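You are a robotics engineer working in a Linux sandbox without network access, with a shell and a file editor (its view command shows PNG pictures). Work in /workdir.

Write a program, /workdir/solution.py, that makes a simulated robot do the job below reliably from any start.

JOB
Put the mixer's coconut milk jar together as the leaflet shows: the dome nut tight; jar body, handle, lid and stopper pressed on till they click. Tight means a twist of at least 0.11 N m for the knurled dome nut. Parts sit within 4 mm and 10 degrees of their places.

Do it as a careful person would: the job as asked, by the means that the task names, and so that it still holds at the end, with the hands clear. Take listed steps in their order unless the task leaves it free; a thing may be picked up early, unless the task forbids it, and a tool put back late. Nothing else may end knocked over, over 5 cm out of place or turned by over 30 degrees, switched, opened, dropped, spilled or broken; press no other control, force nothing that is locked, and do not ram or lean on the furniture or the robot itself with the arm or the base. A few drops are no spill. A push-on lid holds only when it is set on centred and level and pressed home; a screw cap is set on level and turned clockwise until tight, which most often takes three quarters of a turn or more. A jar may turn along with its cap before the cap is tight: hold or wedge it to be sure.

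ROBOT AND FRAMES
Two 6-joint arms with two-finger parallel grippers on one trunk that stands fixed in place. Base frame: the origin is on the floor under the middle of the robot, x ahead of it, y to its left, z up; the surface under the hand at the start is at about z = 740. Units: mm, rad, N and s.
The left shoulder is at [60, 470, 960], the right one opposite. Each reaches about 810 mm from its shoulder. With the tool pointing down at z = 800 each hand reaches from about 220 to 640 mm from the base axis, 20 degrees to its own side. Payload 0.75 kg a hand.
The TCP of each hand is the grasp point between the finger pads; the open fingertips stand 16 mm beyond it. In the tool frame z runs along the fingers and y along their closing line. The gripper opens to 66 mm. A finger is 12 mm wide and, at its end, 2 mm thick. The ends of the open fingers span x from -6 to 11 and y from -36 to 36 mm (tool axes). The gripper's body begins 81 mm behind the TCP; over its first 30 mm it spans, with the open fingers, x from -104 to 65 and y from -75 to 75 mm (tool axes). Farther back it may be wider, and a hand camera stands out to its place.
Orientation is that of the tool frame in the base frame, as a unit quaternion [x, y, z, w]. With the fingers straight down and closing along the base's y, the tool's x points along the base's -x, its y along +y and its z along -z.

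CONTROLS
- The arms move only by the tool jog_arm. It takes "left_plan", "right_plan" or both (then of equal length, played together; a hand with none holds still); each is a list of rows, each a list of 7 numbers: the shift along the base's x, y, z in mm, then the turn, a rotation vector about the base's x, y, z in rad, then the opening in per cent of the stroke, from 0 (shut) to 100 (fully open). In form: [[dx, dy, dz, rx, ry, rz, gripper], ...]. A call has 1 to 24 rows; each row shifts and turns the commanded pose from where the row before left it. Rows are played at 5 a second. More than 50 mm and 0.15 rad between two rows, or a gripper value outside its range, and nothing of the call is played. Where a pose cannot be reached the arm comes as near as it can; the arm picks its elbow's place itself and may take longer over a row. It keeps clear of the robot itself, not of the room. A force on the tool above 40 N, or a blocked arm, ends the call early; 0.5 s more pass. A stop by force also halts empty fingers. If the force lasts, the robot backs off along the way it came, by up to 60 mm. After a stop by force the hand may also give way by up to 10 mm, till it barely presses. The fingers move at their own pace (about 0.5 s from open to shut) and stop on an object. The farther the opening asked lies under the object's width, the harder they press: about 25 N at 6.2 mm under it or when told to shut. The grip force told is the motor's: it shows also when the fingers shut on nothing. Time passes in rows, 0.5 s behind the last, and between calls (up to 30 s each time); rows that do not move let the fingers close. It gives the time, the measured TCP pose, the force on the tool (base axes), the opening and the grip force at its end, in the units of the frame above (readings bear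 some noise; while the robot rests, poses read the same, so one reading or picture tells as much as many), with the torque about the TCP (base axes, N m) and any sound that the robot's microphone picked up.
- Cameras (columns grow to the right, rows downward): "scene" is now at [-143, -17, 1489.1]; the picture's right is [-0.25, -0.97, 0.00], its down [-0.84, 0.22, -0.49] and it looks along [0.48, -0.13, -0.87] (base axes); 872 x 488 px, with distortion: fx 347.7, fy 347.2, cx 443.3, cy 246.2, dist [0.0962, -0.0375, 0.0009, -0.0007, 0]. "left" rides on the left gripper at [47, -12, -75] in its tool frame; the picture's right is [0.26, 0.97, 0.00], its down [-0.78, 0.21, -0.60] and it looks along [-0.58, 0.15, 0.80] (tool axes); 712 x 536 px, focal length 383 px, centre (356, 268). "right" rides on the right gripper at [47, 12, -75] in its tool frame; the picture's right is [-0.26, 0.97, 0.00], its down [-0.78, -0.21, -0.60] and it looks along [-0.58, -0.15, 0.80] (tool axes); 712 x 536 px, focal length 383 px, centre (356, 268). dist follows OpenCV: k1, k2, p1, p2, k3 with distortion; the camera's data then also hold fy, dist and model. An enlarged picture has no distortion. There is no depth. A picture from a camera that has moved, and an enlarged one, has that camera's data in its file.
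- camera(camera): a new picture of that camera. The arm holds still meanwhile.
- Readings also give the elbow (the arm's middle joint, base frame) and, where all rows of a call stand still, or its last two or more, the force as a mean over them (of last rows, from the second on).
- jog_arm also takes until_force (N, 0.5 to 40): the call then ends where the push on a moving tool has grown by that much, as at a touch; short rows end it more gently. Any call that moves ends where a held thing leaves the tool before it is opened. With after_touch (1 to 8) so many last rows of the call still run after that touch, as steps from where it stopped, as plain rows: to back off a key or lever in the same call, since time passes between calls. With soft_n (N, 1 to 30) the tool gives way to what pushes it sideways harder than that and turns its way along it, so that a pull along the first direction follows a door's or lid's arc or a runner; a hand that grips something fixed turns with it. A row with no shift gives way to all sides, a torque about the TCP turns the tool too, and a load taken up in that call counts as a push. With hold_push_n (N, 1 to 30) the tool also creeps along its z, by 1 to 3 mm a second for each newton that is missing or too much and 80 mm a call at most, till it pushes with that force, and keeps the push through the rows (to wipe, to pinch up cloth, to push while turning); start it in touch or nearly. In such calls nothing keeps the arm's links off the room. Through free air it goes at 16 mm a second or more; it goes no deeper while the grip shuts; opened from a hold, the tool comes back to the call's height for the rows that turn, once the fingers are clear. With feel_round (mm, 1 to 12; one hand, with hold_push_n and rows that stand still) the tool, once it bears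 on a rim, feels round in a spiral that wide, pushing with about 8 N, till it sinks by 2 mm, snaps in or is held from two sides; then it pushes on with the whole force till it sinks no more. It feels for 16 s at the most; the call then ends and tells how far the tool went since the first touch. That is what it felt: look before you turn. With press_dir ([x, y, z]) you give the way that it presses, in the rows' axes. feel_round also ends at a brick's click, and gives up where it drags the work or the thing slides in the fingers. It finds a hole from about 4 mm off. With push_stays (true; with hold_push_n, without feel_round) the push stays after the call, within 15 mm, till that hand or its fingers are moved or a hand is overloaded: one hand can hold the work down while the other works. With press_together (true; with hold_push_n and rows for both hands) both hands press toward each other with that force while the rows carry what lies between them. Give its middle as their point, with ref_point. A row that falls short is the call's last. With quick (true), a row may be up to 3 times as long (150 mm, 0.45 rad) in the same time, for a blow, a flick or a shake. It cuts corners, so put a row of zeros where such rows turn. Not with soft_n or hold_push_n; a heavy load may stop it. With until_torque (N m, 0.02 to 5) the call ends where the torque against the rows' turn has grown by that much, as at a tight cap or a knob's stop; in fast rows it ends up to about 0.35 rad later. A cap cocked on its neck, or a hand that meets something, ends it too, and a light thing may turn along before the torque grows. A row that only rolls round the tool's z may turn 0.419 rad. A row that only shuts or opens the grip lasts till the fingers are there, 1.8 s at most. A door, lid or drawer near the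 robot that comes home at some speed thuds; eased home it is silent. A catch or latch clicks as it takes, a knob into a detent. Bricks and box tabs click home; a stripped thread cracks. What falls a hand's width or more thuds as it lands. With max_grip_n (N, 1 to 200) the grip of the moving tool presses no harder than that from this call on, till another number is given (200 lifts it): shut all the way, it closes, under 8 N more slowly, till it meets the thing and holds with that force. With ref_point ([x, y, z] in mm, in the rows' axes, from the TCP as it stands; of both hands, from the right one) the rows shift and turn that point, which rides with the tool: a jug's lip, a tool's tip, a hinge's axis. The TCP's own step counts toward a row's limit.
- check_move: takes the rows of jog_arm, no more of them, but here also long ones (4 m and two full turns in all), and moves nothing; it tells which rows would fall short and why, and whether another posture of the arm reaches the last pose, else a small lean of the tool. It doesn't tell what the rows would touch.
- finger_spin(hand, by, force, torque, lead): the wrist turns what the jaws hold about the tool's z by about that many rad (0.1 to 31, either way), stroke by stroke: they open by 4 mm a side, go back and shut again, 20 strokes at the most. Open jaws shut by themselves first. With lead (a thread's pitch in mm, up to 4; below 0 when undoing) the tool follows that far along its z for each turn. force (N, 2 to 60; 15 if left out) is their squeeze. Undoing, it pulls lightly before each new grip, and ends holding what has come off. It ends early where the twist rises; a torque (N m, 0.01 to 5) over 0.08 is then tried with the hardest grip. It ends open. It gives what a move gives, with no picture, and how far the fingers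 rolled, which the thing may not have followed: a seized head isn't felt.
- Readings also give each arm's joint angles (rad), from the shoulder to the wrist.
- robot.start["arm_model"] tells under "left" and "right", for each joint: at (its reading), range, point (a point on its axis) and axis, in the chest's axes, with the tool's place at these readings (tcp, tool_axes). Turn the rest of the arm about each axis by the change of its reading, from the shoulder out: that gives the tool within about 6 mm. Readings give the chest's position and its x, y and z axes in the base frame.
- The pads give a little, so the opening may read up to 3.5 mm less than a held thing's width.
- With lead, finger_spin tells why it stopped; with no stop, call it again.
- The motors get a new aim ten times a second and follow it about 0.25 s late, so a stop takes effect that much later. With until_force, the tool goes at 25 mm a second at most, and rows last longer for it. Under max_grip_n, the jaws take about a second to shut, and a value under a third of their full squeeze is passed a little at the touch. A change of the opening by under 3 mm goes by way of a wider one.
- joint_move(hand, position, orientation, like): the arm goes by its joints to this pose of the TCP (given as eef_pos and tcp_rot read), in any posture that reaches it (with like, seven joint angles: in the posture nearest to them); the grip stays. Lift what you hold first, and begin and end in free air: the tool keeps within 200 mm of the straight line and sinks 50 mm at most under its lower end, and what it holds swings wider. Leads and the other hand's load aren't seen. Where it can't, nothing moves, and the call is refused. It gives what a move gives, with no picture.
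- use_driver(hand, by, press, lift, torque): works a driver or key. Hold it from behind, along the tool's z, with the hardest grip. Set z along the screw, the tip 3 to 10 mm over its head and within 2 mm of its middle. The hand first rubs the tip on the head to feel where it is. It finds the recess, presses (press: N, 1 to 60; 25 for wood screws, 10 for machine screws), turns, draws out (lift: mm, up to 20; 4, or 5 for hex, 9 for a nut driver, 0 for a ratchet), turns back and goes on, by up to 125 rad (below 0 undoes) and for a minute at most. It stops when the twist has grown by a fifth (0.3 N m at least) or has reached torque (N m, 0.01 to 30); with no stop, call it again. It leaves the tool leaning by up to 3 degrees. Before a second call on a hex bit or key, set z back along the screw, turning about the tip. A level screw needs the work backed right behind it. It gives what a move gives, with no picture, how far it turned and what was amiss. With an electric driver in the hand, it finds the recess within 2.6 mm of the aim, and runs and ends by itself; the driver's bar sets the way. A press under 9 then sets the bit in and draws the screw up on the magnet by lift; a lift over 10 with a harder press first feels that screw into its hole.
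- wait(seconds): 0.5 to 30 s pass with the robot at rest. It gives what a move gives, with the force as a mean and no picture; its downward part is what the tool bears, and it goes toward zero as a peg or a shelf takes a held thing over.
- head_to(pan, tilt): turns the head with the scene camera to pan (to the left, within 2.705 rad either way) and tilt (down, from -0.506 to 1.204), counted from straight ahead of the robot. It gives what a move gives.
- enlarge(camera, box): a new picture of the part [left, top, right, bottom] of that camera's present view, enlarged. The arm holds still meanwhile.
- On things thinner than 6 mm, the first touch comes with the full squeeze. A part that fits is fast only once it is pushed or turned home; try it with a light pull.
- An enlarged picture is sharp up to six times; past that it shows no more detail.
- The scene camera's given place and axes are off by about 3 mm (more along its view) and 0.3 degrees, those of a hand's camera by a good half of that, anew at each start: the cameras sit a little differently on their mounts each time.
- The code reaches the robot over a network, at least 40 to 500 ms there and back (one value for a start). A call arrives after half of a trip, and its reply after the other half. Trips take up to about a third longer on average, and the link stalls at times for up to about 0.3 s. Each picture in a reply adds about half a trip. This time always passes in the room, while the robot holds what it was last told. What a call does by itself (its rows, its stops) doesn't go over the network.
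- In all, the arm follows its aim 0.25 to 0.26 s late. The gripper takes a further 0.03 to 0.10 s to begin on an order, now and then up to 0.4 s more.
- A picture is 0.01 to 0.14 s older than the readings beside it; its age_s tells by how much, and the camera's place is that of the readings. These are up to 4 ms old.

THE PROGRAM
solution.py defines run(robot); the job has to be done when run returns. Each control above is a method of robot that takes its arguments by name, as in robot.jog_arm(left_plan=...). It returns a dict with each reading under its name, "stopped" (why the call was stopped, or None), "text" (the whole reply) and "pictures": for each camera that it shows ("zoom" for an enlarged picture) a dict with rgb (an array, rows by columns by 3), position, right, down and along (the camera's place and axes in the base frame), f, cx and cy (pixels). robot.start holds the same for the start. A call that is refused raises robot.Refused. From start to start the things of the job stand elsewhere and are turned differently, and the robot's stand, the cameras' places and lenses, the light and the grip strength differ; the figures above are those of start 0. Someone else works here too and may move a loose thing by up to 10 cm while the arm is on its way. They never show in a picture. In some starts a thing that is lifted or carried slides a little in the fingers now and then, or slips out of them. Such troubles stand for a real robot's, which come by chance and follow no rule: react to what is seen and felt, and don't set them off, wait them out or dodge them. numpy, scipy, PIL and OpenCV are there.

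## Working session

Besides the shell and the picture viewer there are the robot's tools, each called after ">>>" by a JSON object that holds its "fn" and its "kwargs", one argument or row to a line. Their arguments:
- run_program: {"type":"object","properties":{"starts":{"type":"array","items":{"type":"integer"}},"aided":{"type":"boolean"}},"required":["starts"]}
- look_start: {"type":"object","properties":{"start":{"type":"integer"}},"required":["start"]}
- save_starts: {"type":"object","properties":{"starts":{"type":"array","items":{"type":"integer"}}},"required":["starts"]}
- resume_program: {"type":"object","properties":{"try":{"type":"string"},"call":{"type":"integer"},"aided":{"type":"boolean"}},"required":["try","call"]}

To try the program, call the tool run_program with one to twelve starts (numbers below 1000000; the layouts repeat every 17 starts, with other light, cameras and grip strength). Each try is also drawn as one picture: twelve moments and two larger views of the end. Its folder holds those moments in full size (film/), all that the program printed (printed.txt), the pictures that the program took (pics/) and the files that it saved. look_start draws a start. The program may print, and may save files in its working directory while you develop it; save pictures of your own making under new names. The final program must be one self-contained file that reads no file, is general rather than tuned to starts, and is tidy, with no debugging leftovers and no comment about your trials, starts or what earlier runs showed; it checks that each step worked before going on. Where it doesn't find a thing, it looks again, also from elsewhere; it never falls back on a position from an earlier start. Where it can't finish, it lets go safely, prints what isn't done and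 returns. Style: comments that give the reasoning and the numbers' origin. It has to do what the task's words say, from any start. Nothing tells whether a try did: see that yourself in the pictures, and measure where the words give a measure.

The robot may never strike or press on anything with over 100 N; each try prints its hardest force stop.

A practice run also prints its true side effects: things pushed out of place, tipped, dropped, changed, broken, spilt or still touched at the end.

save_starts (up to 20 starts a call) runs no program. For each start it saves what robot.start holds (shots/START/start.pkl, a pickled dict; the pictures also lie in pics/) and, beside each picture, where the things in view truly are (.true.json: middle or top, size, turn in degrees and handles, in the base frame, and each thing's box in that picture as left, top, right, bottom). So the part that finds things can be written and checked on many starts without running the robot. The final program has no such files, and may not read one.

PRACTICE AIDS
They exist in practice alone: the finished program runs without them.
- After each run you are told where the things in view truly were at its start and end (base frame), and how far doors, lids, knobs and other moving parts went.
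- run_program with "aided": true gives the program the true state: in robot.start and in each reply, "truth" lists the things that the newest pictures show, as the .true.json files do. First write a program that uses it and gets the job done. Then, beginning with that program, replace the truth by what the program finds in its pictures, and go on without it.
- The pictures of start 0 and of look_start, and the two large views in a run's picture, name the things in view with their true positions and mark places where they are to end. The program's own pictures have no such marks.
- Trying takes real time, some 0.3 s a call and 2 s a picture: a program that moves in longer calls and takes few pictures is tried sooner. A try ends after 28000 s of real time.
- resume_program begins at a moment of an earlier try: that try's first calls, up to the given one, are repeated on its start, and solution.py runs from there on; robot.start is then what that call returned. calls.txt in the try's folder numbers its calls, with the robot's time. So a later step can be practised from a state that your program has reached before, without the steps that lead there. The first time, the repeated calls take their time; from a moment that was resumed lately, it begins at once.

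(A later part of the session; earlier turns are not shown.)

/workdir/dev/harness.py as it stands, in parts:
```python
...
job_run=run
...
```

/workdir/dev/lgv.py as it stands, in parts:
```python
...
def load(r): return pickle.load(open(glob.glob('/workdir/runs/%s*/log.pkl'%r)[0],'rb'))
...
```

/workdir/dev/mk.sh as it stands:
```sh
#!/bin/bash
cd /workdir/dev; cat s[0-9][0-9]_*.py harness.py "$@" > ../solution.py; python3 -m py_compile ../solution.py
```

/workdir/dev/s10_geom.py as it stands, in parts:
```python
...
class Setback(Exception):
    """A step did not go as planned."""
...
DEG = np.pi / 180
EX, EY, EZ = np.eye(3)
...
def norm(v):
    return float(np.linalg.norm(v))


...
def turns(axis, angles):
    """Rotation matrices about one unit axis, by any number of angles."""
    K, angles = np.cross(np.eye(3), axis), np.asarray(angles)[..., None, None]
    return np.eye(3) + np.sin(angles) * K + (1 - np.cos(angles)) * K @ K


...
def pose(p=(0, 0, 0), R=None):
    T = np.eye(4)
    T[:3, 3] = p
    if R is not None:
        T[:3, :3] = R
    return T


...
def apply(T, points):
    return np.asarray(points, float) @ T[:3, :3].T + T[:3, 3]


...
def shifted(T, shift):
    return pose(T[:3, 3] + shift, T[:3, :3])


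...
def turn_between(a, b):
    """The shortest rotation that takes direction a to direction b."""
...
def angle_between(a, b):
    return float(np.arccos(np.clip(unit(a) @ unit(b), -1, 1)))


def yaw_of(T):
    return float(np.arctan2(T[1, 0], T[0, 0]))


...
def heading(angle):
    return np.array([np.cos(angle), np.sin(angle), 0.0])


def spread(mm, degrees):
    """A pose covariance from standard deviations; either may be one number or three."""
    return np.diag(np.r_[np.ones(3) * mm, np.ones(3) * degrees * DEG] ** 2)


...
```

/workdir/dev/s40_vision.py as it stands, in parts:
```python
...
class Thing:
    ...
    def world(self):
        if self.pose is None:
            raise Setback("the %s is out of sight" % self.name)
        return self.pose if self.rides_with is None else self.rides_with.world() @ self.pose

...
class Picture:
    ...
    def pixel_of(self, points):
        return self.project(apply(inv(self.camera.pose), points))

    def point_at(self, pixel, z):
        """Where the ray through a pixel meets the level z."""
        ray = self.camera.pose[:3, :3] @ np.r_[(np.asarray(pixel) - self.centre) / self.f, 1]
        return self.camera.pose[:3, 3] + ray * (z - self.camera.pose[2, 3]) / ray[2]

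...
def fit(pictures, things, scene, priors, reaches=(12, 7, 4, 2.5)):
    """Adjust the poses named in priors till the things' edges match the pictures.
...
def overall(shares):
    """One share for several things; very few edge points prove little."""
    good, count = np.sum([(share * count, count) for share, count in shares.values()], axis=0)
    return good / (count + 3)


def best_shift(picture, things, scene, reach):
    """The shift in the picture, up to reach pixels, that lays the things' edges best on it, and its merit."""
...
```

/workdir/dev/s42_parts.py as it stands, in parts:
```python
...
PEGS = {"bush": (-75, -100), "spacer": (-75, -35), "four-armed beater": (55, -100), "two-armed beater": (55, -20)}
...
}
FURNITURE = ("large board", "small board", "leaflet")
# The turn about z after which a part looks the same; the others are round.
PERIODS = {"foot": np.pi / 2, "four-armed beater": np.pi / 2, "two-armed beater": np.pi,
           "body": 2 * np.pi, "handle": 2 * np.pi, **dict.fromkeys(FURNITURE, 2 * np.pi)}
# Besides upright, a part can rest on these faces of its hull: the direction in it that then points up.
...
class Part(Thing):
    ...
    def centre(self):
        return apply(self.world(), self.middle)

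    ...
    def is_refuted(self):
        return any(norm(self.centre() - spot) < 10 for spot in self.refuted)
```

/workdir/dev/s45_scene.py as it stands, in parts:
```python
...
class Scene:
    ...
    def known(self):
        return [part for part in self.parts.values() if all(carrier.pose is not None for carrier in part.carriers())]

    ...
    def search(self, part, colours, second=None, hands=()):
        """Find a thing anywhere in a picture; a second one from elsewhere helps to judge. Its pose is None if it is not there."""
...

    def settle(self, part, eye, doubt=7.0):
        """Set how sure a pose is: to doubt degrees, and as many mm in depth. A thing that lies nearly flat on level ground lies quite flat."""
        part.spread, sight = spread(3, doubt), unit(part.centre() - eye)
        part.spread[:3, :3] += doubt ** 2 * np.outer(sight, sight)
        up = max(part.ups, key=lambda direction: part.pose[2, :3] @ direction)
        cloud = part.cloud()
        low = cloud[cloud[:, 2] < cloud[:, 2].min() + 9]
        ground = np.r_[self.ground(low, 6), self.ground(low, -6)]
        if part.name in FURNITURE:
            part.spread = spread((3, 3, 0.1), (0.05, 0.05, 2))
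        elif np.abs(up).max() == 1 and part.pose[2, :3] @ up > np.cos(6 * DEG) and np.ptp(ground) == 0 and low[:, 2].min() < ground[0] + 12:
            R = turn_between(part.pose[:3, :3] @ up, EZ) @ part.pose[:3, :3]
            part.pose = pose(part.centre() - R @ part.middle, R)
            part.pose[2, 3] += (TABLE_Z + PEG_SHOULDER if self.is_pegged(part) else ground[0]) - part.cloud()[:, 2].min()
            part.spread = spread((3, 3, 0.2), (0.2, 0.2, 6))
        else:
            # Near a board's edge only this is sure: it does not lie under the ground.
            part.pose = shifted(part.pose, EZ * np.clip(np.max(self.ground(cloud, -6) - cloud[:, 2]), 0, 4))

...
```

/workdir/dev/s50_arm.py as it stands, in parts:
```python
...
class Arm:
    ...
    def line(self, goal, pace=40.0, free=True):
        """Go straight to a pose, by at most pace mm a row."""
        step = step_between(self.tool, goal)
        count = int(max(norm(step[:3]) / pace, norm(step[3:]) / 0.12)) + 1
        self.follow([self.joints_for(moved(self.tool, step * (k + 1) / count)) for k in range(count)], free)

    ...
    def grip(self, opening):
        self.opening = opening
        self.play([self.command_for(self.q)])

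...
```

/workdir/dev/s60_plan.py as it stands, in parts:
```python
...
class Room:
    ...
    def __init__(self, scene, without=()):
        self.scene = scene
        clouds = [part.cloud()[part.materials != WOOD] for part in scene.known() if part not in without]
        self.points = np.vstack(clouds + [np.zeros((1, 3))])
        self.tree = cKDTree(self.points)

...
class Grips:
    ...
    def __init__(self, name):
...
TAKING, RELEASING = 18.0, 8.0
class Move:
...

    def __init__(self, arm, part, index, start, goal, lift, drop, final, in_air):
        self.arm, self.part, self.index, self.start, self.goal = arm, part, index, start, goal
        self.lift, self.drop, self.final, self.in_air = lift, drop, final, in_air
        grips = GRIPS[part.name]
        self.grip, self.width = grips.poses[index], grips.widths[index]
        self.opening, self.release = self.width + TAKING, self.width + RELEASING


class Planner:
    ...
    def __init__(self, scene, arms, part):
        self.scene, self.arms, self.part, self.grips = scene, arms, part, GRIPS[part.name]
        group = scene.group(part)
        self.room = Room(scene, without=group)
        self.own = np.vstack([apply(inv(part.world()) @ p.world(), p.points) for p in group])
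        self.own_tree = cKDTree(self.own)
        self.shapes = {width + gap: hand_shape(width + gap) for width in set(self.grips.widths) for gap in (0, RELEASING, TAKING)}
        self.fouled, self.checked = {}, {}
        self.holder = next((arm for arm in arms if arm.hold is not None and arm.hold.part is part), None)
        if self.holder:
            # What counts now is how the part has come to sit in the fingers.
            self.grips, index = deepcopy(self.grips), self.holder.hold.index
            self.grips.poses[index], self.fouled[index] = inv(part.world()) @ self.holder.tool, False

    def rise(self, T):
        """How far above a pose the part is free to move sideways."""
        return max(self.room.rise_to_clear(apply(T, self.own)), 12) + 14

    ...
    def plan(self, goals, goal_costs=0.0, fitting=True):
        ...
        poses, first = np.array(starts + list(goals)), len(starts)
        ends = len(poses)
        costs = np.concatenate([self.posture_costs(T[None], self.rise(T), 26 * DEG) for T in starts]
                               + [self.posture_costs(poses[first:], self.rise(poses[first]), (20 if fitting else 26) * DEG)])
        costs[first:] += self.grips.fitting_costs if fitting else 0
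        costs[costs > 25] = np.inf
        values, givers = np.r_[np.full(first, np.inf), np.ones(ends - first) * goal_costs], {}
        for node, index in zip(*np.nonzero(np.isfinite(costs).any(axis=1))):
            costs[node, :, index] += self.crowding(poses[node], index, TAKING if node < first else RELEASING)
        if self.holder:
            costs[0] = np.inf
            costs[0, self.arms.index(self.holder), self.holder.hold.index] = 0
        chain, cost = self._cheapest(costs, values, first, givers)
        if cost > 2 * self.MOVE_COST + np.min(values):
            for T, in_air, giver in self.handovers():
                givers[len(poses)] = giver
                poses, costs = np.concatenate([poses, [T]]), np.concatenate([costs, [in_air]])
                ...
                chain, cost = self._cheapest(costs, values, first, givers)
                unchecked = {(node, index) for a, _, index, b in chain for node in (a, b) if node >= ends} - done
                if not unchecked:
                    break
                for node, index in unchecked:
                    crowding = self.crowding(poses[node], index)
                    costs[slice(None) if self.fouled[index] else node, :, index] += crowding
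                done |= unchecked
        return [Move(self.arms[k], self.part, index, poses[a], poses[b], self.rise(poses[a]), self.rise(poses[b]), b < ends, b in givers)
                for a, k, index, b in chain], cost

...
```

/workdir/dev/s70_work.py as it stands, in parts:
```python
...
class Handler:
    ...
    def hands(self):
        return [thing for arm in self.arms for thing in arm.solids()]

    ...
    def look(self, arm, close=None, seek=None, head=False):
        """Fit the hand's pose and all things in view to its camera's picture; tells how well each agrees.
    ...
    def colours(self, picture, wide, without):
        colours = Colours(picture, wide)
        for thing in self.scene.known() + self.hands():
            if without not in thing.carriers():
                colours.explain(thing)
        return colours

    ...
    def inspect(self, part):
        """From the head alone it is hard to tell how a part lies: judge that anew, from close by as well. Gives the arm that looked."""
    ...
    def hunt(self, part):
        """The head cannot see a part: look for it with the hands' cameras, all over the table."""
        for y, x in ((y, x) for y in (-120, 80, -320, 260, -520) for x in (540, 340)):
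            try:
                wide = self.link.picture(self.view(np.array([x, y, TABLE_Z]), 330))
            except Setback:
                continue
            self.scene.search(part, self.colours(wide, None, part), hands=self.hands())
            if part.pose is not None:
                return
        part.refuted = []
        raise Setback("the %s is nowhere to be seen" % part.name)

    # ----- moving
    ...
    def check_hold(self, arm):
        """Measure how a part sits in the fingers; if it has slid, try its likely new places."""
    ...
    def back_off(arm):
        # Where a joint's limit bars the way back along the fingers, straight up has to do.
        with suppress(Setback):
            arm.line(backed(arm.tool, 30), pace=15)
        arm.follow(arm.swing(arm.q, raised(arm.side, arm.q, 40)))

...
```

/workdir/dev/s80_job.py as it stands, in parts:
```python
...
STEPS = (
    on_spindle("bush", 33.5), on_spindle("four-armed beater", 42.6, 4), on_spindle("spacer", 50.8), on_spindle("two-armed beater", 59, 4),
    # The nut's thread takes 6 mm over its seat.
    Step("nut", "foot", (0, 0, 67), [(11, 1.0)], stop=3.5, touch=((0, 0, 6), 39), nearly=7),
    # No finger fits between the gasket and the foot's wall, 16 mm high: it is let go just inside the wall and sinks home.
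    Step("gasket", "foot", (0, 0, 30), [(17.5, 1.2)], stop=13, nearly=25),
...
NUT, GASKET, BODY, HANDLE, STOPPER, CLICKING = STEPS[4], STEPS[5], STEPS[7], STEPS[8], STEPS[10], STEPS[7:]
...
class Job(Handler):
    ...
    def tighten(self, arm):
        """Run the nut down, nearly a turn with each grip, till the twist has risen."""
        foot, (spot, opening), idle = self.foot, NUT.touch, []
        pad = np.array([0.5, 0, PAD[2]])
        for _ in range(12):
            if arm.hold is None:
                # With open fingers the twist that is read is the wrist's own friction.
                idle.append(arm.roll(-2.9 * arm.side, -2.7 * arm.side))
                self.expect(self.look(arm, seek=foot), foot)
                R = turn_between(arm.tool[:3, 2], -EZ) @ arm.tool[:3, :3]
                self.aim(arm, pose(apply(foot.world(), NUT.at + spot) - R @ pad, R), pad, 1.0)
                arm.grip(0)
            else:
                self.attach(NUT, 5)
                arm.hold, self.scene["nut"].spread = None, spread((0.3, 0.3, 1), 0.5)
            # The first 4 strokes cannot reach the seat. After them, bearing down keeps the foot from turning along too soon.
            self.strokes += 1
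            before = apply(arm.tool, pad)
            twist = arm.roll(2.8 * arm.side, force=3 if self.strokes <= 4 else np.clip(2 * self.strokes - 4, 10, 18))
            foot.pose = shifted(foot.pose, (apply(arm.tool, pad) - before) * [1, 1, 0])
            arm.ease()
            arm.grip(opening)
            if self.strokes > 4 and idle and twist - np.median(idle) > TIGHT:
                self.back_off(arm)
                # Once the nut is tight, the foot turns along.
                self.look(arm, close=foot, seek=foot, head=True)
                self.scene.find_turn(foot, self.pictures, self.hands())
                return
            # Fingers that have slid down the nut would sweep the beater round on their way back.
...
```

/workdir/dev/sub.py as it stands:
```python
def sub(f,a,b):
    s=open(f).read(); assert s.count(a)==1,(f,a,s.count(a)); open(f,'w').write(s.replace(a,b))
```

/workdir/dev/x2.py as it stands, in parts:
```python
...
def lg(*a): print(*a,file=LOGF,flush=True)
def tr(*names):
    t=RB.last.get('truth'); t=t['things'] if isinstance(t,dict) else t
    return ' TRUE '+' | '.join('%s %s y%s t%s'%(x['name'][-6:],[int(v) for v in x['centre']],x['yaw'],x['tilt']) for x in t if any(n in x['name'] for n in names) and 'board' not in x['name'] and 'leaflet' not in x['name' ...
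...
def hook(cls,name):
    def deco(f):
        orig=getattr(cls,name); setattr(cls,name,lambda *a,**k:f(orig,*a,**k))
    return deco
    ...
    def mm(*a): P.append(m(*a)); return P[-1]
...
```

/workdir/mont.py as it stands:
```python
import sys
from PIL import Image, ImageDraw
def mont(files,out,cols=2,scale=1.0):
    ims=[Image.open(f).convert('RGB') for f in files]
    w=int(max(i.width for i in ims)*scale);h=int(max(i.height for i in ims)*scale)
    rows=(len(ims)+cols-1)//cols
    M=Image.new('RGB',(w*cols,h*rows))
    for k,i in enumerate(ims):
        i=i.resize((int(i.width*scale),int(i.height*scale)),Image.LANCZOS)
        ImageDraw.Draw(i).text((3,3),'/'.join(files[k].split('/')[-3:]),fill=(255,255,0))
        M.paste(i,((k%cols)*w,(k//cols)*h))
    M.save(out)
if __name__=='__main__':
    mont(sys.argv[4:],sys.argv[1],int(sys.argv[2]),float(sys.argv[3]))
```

View /tmp/m.png

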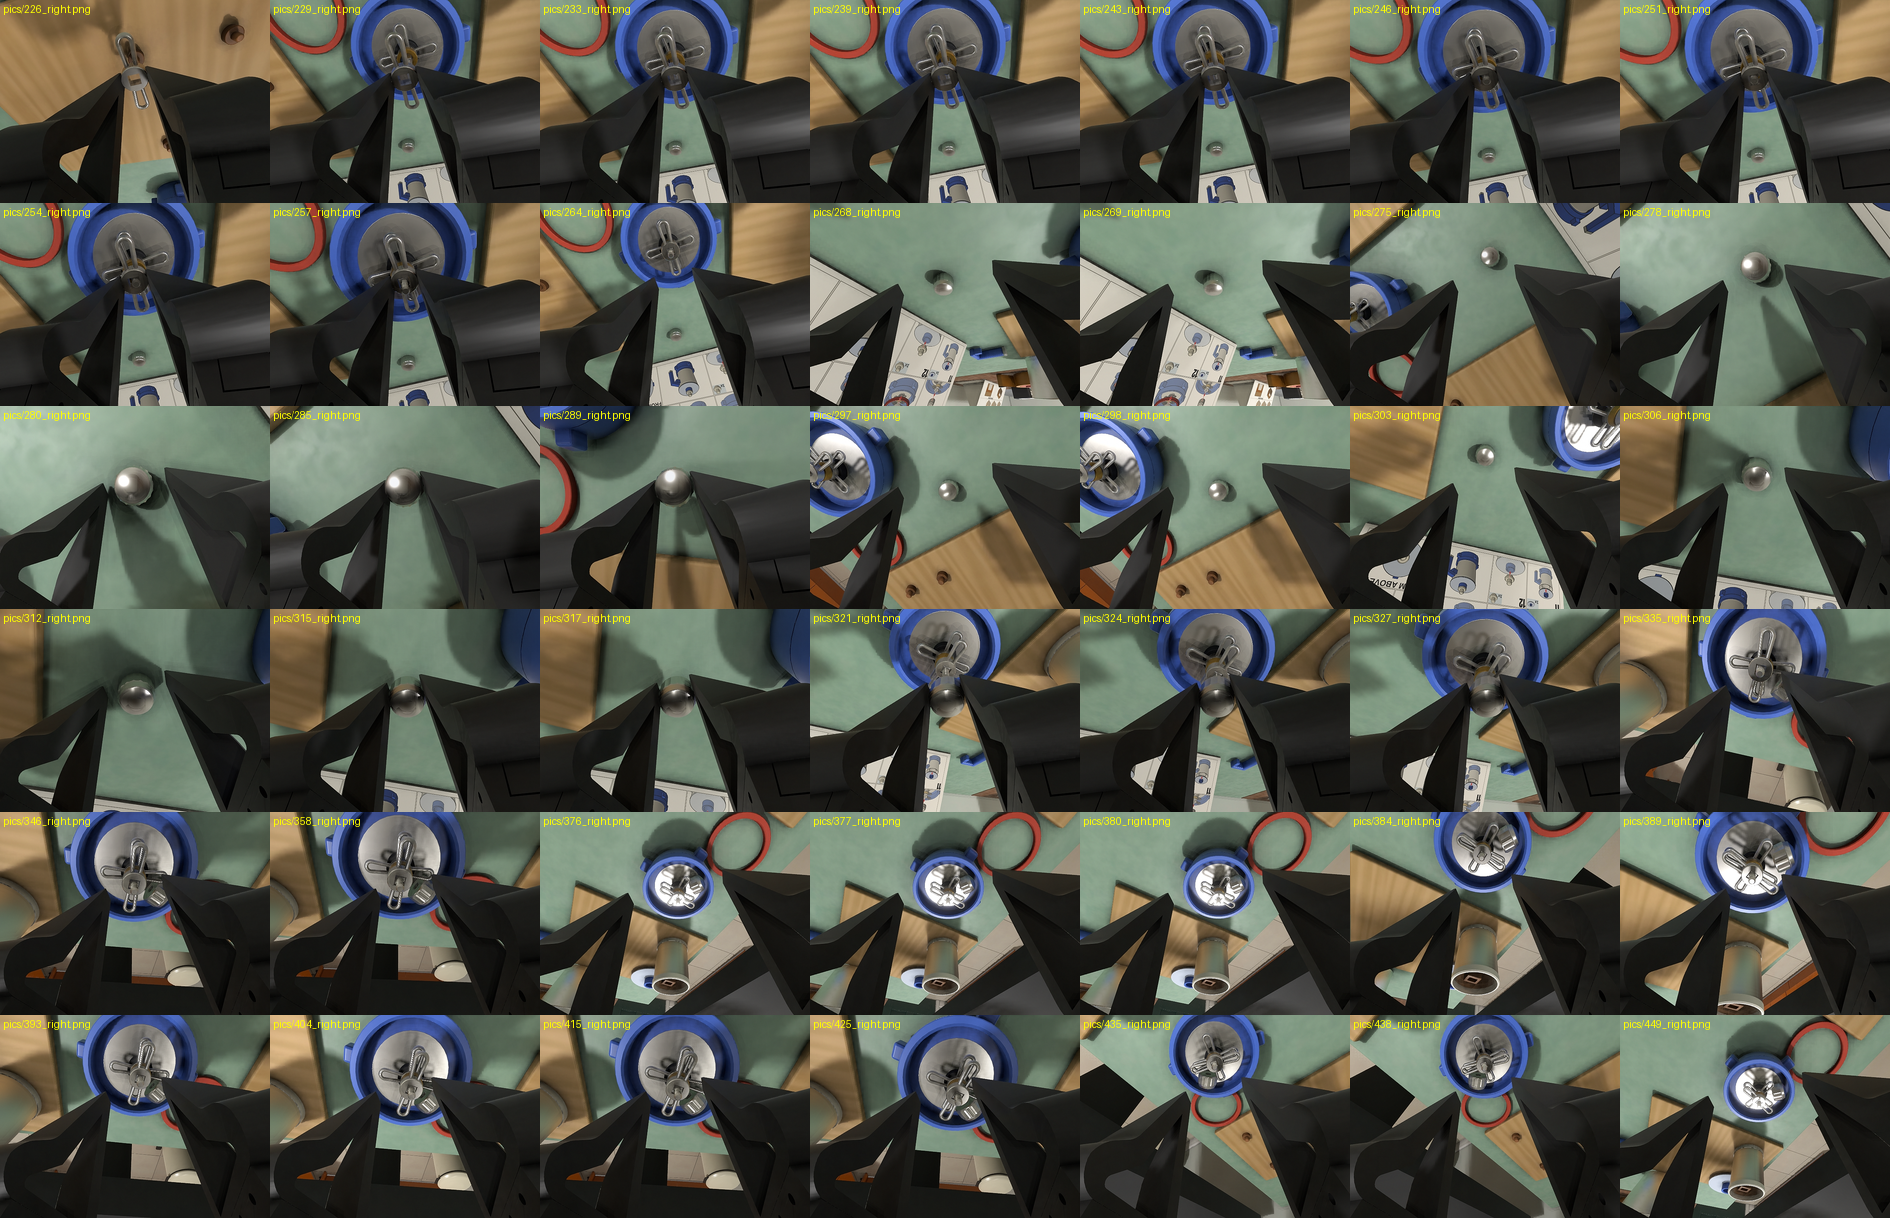

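View /tmp/m2.png

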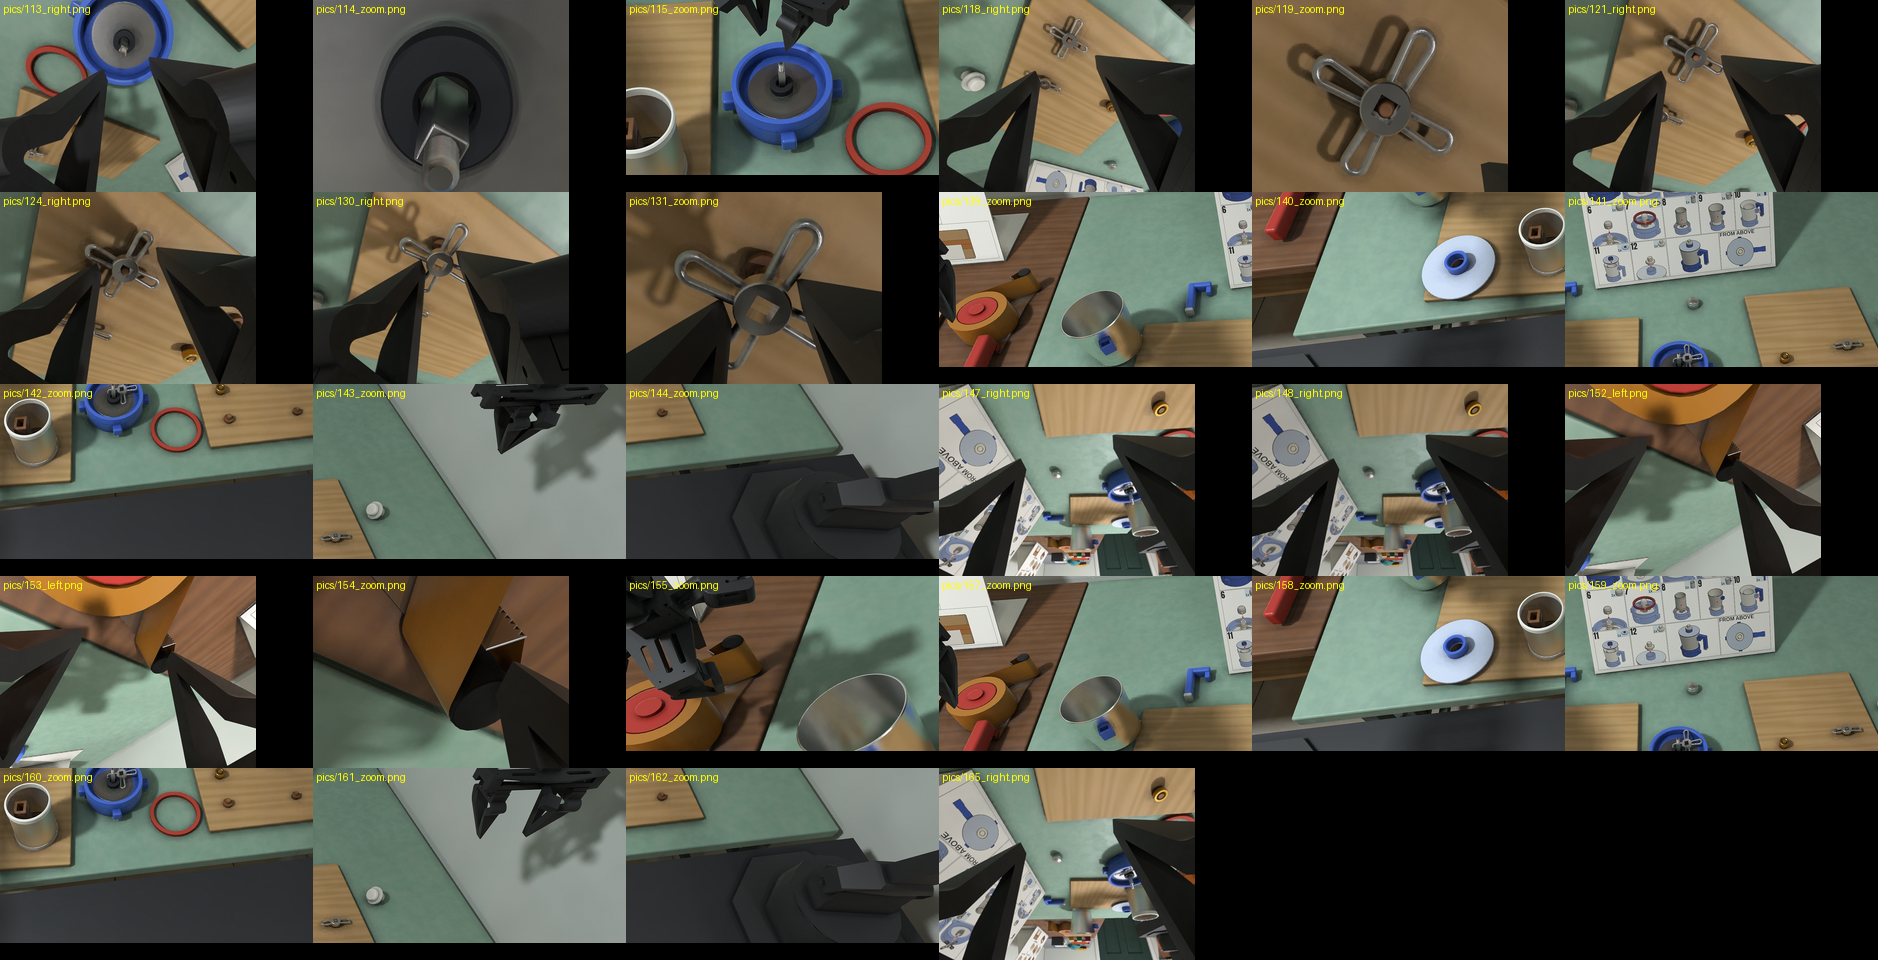

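```bash
cd /workdir/dev; mkdir -p old/c15c; cp s[0-9][0-9]_*.py old/c15c/; cat > /tmp/e.py <<'EOF'
from sub import sub
sub('s45_scene.py','''    def settle(self, part, eye, doubt=7.0):
''','''    def search_foot(self, part, pictures, hands):
        """On the foot's steel floor the colours tell nothing: try a small part's edges all round the spindle, lying every way."""
        part.pose, near, candidates, results = None, pictures[0], [], []
        foot, others = self["foot"].world(), self.known() + hands
        for up in part.ups:
            period = max(part.period, 1e-3) if abs(up[2]) == 1 else 2 * np.pi
            for R in turns(EZ, np.arange(0, period, (15 if part.period else 30) * DEG)) @ turn_between(up, EZ):
                for way in np.arange(16) * 22.5 * DEG:
                    # The floor is 31 mm up, and the middle between spindle and wall 27 mm out.
                    middle = apply(foot, 27 * heading(way) + EZ * (32 + R[2] @ part.middle - (part.points @ R[2]).min()))
                    part.pose = pose(middle - R @ part.middle, R)
                    shift, merit = best_shift(near, [part], others, 9 * near.f / norm(middle - near.camera.pose[:3, 3]))
                    candidates.append((merit, shifted(part.pose, near.point_at(near.pixel_of(middle) + shift, middle[2]) - middle)))
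        for _, part.pose in sorted(candidates, key=lambda candidate: -candidate[0])[:16]:
            share = overall(fit(pictures, [part], others, {part: (part.pose, spread(5, 12))}, (20, 14, 9, 6, 4, 3))[0])
            if share > part.least_share + 0.15 and self.is_in_foot(part) and not part.is_refuted():
                results.append((share, part.pose))
        part.pose, part.spread = max(results, key=lambda result: result[0], default=(0, None))[1], spread(3, 5)

    def is_in_foot(self, part):
        foot = self["foot"]
        return part.name in SMALL and foot.pose is not None and 12 < norm((part.centre() - foot.centre())[:2]) < 47

    def settle(self, part, eye, doubt=7.0):
''')
sub('s42_parts.py','''FURNITURE = ("large board", "small board", "leaflet")
''','''FURNITURE = ("large board", "small board", "leaflet")
# These can fall into the foot, between its spindle and its wall.
SMALL = (*PEGS, "nut")
''')
sub('s70_work.py','''        """The head cannot see a part: look for it with the hands' cameras, all over the table."""
        for y, x in ((y, x) for y in (-120, 80, -320, 260, -520) for x in (540, 340)):
''','''        """The head cannot see a part: look for it with the hands' cameras, in the foot and all over the table."""
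        if part.name in SMALL:
            self.look(self.inspect(self.scene["foot"]), close=self.scene["foot"], head=True)
            self.scene.search_foot(part, self.pictures[1:], self.hands())
            if part.pose is not None:
                return
        for y, x in ((y, x) for y in (-120, 80, -320, 260, -520) for x in (540, 340)):
''')
sub('s70_work.py','''            self.scene.search(part, self.colours(wide, None, part), hands=self.hands())
            if part.pose is not None:
                return
        part.refuted = []
''','''            self.scene.search(part, self.colours(wide, None, part), hands=self.hands())
            # Far from the middle of the view, too few edges show to tell one thing from another.
            if part.pose is not None and norm(part.centre()[:2] - [x, y]) < 220:
                return
        part.pose, part.refuted = None, []
''')
sub('s60_plan.py','''    def __init__(self, arm, part, index, start, goal, lift, drop, final, in_air):
''','''    def __init__(self, arm, part, index, start, goal, lift, drop, final, in_air, gap=TAKING):
''')
sub('s60_plan.py','self.width + TAKING, self.width + RELEASING','self.width + gap, self.width + RELEASING')
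sub('s60_plan.py','''        self.fouled, self.checked = {}, {}
''','''        self.fouled, self.checked = {}, {}
        # Inside the foot the fingers have no room to open wide.
        self.gap = RELEASING if scene.is_in_foot(part) else TAKING
''')
sub('s60_plan.py','TAKING if node < first else RELEASING','self.gap if node < first else RELEASING')
sub('s60_plan.py','''self.rise(poses[a]), self.rise(poses[b]), b < ends, b in givers)
                for a, k, index, b in chain], cost''','''self.rise(poses[a]), self.rise(poses[b]),
                     b < ends, b in givers, self.gap) for a, k, index, b in chain], cost''')
sub('s80_job.py','''                arm.grip(0)
            else:
''','''                arm.grip(0)
                # The nut is 24.6 mm wide, the hub under it 18.5 mm.
                if arm.width < 21:
                    arm.grip(opening)
                    self.back_off(arm)
                    nut.pose = nut.rides_with = None
                    del self.brought[NUT]
                    raise Setback("the nut has come off the spindle")
            else:
''')
sub('s80_job.py','''        foot, (spot, opening), idle = self.foot, NUT.touch, []
''','''        foot, nut, (spot, opening), idle = self.foot, self.scene["nut"], NUT.touch, []
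''')
sub('s80_job.py','arm.hold, self.scene["nut"].spread =','arm.hold, nut.spread =')
EOF
PYTHONPATH=. python3 /tmp/e.py; cat efull.py; sed -n 55,100p x2.py | cut -c1-220; cd ../runs/059_start154; rm -f /tmp/m.png; python3 ../../mont.py /tmp/m.png 3 0.6 pics/316_zoom.png pics/318_zoom.png pics/322_zoom.png pics/325_zoom.png pics/328_zoom.png pics/327_right.png; sed -n 288,312p calls.txt | tr '\n' ';'; python3 - <<'EOF'
import pickle,glob
for f in sorted(glob.glob('/workdir/runs/056_start*/log.pkl')):
    L=pickle.load(open(f,'rb')); w=[]
    for i,(n,k,r) in enumerate(L[:-1]):
        for s in('left','right'):
            p=k.get(s+'_plan'); p2=L[i+1][1].get(s+'_plan')
            if p and p2 and len(p)==1 and p[0][6]==0 and len(p2)>14 and abs(p2[5][5])>0.3: w.append(r[s+'_grip_width'])
    print(f[-20:],w)
EOF
```

```text
def main(rb): job_run(rb)
def _(o,a,*to,**k): t=o(a,*to,**k); lg('  roll',k,'twist %.3f'%t,'z %.1f w %.1f'%(a.tool[2,3],a.width),a.force); return t
@hook(Job,'misfit')
def _(o,H,a,s): m=o(H,a,s); lg(' MISFIT %.1f'%m); return m
@hook(Job,'insert')
def _(o,H,arm,step): lg(' INSERT q',arm.q); checkpoint('in_'+step.name[:4],(H.link,H)); o(H,arm,step)
@hook(Job,'fit_part')
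def _(o,H,step):
    CUR[0]=step; lg('=====',step.name,'#%d'%RB.count(),'t%.0f'%RB.clock)
    if step.name not in SEEN_CP: SEEN_CP.add(step.name); checkpoint(step.name[:4],(H.link,H))
    try: o(H,step)
    except Setback as e: lg('SETBACK #%d'%RB.count(),e,'@',[f.name for f in traceback.extract_tb(e.__traceback__) if f.name not in('_','<lambda>')]); raise
    lg(' DONE',tr(step.name,step.on)); print(step.name[:4],end=' ')
SEEN_CP=set(); HH=[None]
def steps_from(H,name,only=None):
    HH[0]=H; k=[s.name[:4] for s in STEPS].index(name[:4])
    for step in STEPS[k:][:only]: H.attempt(H.fit_part,step)
    H.withdraw()
@hook(Job,'work')
def _(o,H):
    HH[0]=H
    try: o(H)
    finally:
        import resource; lg('END t%.0f calls %d cpu %.0f mem %d catches %s'%(RB.clock,RB.count(),time.process_time(),resource.getrusage(0).ru_maxrss/1024,H.link.catches))
@hook(Job,'site_foot')
def _(o,H,*a):
    try: o(H,*a)
    except Setback as e: lg('SETBACK #%d'%RB.count(),e,'@',[f.name for f in traceback.extract_tb(e.__traceback__) if f.name not in('_','<lambda>')]); raise
NSET=[0]; MAXSET=[5]
@hook(Handler,'recover')
def _(o,H):
    NSET[0]+=1
    if NSET[0]>MAXSET[0]: raise RuntimeError('dev abort')
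    lg('RECOVER #%d'%RB.count()); o(H)
@hook(Scene,'find_turn')
def _(o,sc,part,*a):
    b=part.world(); r=o(sc,part,*a)
    if r: lg('  TURN',part.name,'%.0f'%(wrap(yaw_of(part.world())-yaw_of(b))/DEG))
    return r
@hook(Handler,'sight_hand')
def _(o,H,arm,*a):
    r=o(H,arm,*a)
    if r: lg('  SIGHT',D(step_between(r[0],arm.camera.pose)))
    return r
@hook(Handler,'reconsider')
def _(o,H,part,*a):
    b=part.pose; r=o(H,part,*a)
288 387.3 s jog_arm;289 387.8 s camera;290 388.4 s enlarge;291 391.4 s jog_arm;292 391.9 s camera;293 392.6 s enlarge;294 399.4 s jog_arm;295 400.5 s jog_arm;296 401.7 s jog_arm;297 403.3 s jog_arm;298 408.4 s jog_arm;299 408.8 s camera;300 410.7 s jog_arm;301 411.9 s jog_arm;302 413.0 s jog_arm;303 418.7 s jog_arm;304 424.0 s jog_arm;305 425.2 s jog_arm;306 426.8 s jog_arm;307 428.2 s jog_arm;308 433.3 s jog_arm;309 433.7 s camera;310 435.5 s jog_arm;311 436.7 s jog_arm;312 437.8 s jog_arm;056_start100/log.pkl []
056_start101/log.pkl []
056_start102/log.pkl []
056_start103/log.pkl []
056_start104/log.pkl []
/056_start93/log.pkl []
/056_start94/log.pkl []
/056_start95/log.pkl []
/056_start96/log.pkl []
/056_start97/log.pkl []
/056_start98/log.pkl []
/056_start99/log.pkl []
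```

View /tmp/m.png

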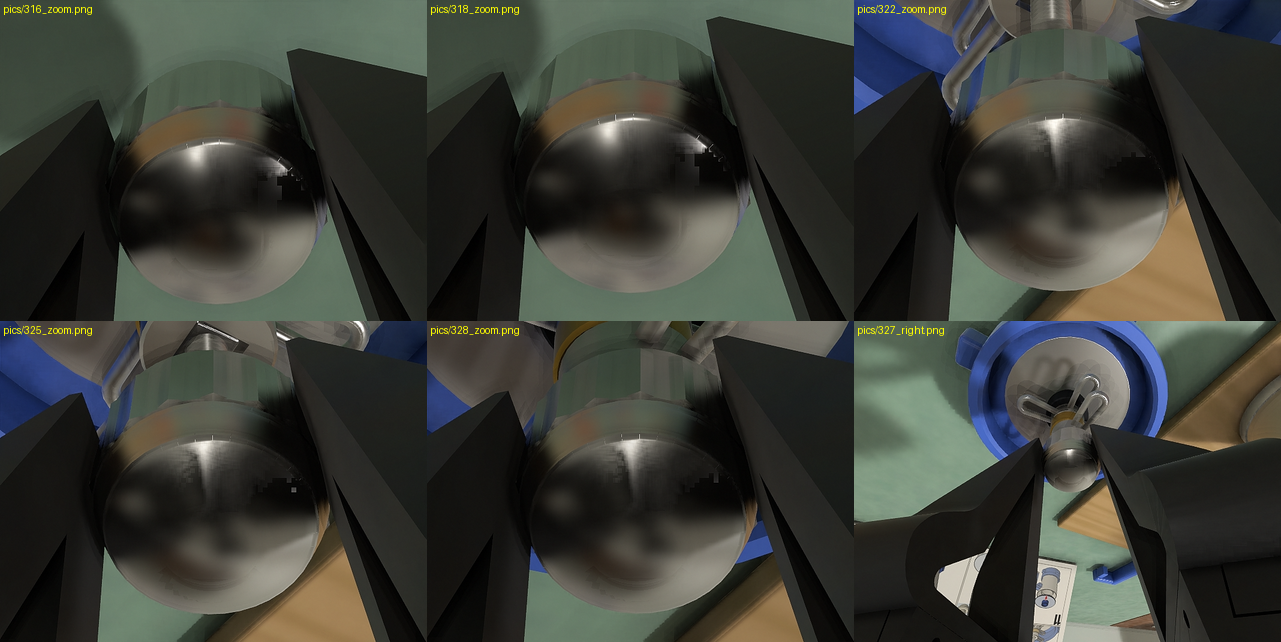

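```bash
cd /workdir; grep -h "roll {'force" runs/05[3-6]_start*/log.txt | sed 's/.* w \([0-9.]*\) .*/\1/' | sort -n | awk '{a[NR]=$1} END{print NR,a[1],a[2],a[3],a[5],a[10],a[int(NR/2)],a[NR]}'; cat > dev/efoot.py <<'EOF'
ST=int(os.getcwd().split('start')[-1]); MAXSET[0]=3
WHICH={170:(0,40),171:(1,-50),183:(1,150),172:(2,0),178:(3,100)}[ST]; INJ=[0]
class Stop(Exception): pass
@hook(Job,'insert')
def _(o,H,arm,step):
    if step is STEPS[WHICH[0]] and not INJ[0]:
        INJ[0]=1; H.check_hold(arm)
        way=WHICH[1]*DEG if WHICH[0]!=2 else yaw_of(H.foot.world())+45*DEG
        arm.line(shifted(arm.tool,24*heading(way))); arm.line(shifted(arm.tool,-EZ*12)); arm.grip(arm.width+10); arm.grip(0)
        raise Setback('INJECTED DROP')
    o(H,arm,step)
@hook(Job,'fit_part')
def _(o,H,step):
    o(H,step)
    if step is STEPS[WHICH[0]]: raise Stop()
@hook(Scene,'search_foot')
def _(o,sc,part,*a):
    t=time.process_time(); o(sc,part,*a); lg(' INFOOT %.0fs'%(time.process_time()-t),None if part.pose is None else (part.centre(),yaw_of(part.pose)/DEG,angle_between(part.pose[:3,2],EZ)/DEG),tr(part.name,'foot'))
def main(rb):
    try: job_run(rb)
    except (Stop,RuntimeError) as e: print(repr(e))
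EOF
dev/mk.sh x2.py efoot.py; grep -h -A1 "RECONSIDER nut" runs/05[3-6]_start*/log.txt | cut -c1-150 | head -30
```

```text
260 0.1 21.3 21.4 21.7 22.1 22.7 24.3
  RECONSIDER nut 6.5mm 1.2d
  L65 #260 r 0.1mm 0.0d | foot 1.00/8 0.2mm 0.0d | nut 0.54/265 0.4mm 0.3d  
--
  RECONSIDER nut 4.2mm 0.5d
  L73 #292 r 0.1mm 0.0d | foot 1.00/6 0.4mm 0.1d | nut 0.50/287 0.4mm 0.9d  
--
  RECONSIDER nut 4.1mm 0.2d
  L64 #254 r 0.3mm 0.1d | nut 0.55/278 0.4mm 0.8d  
--
  RECONSIDER nut 0.8mm 5.8d
  L82 #306 r 0.3mm 0.1d | foot 0.63/204 0.5mm 0.1d | nut 0.48/261 1.0mm 1.0d off [-0.8 -0.1 15.4] rot [3.2 3.8 0.1]  TRUE r foot [320, -173, 779] y-14
--
  RECONSIDER nut 0.3mm 6.3d
  L73 #280 r 0.2mm 0.0d | foot 0.95/14 0.3mm 0.6d | nut 0.47/284 0.8mm 1.6d  
--
  RECONSIDER nut 6.1mm 11.9d
  L88 #341 r 0.2mm 0.1d | nut 0.28/252 0.6mm 0.4d  
--
  RECONSIDER nut 7.5mm 12.0d
  L83 #316 r 0.2mm 0.0d | nut 0.31/215 0.7mm 0.7d  
--
  RECONSIDER nut 6.0mm 12.9d
  L91 #350 r 0.3mm 0.1d | nut 0.27/269 0.6mm 1.0d  
--
  RECONSIDER nut 5.7mm 12.3d
  L64 #245 r 0.2mm 0.0d | nut 0.28/264 0.2mm 1.0d  
--
  RECONSIDER nut 6.4mm 12.6d
  L68 #258 r 0.1mm 0.0d | foot 0.63/204 0.1mm 0.1d | nut 0.42/279 0.4mm 0.7d off [ 3.1  2.9 11.6] rot [11.  -5.8  0.1]  TRUE r foot [321, -38, 779] y-
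--
```

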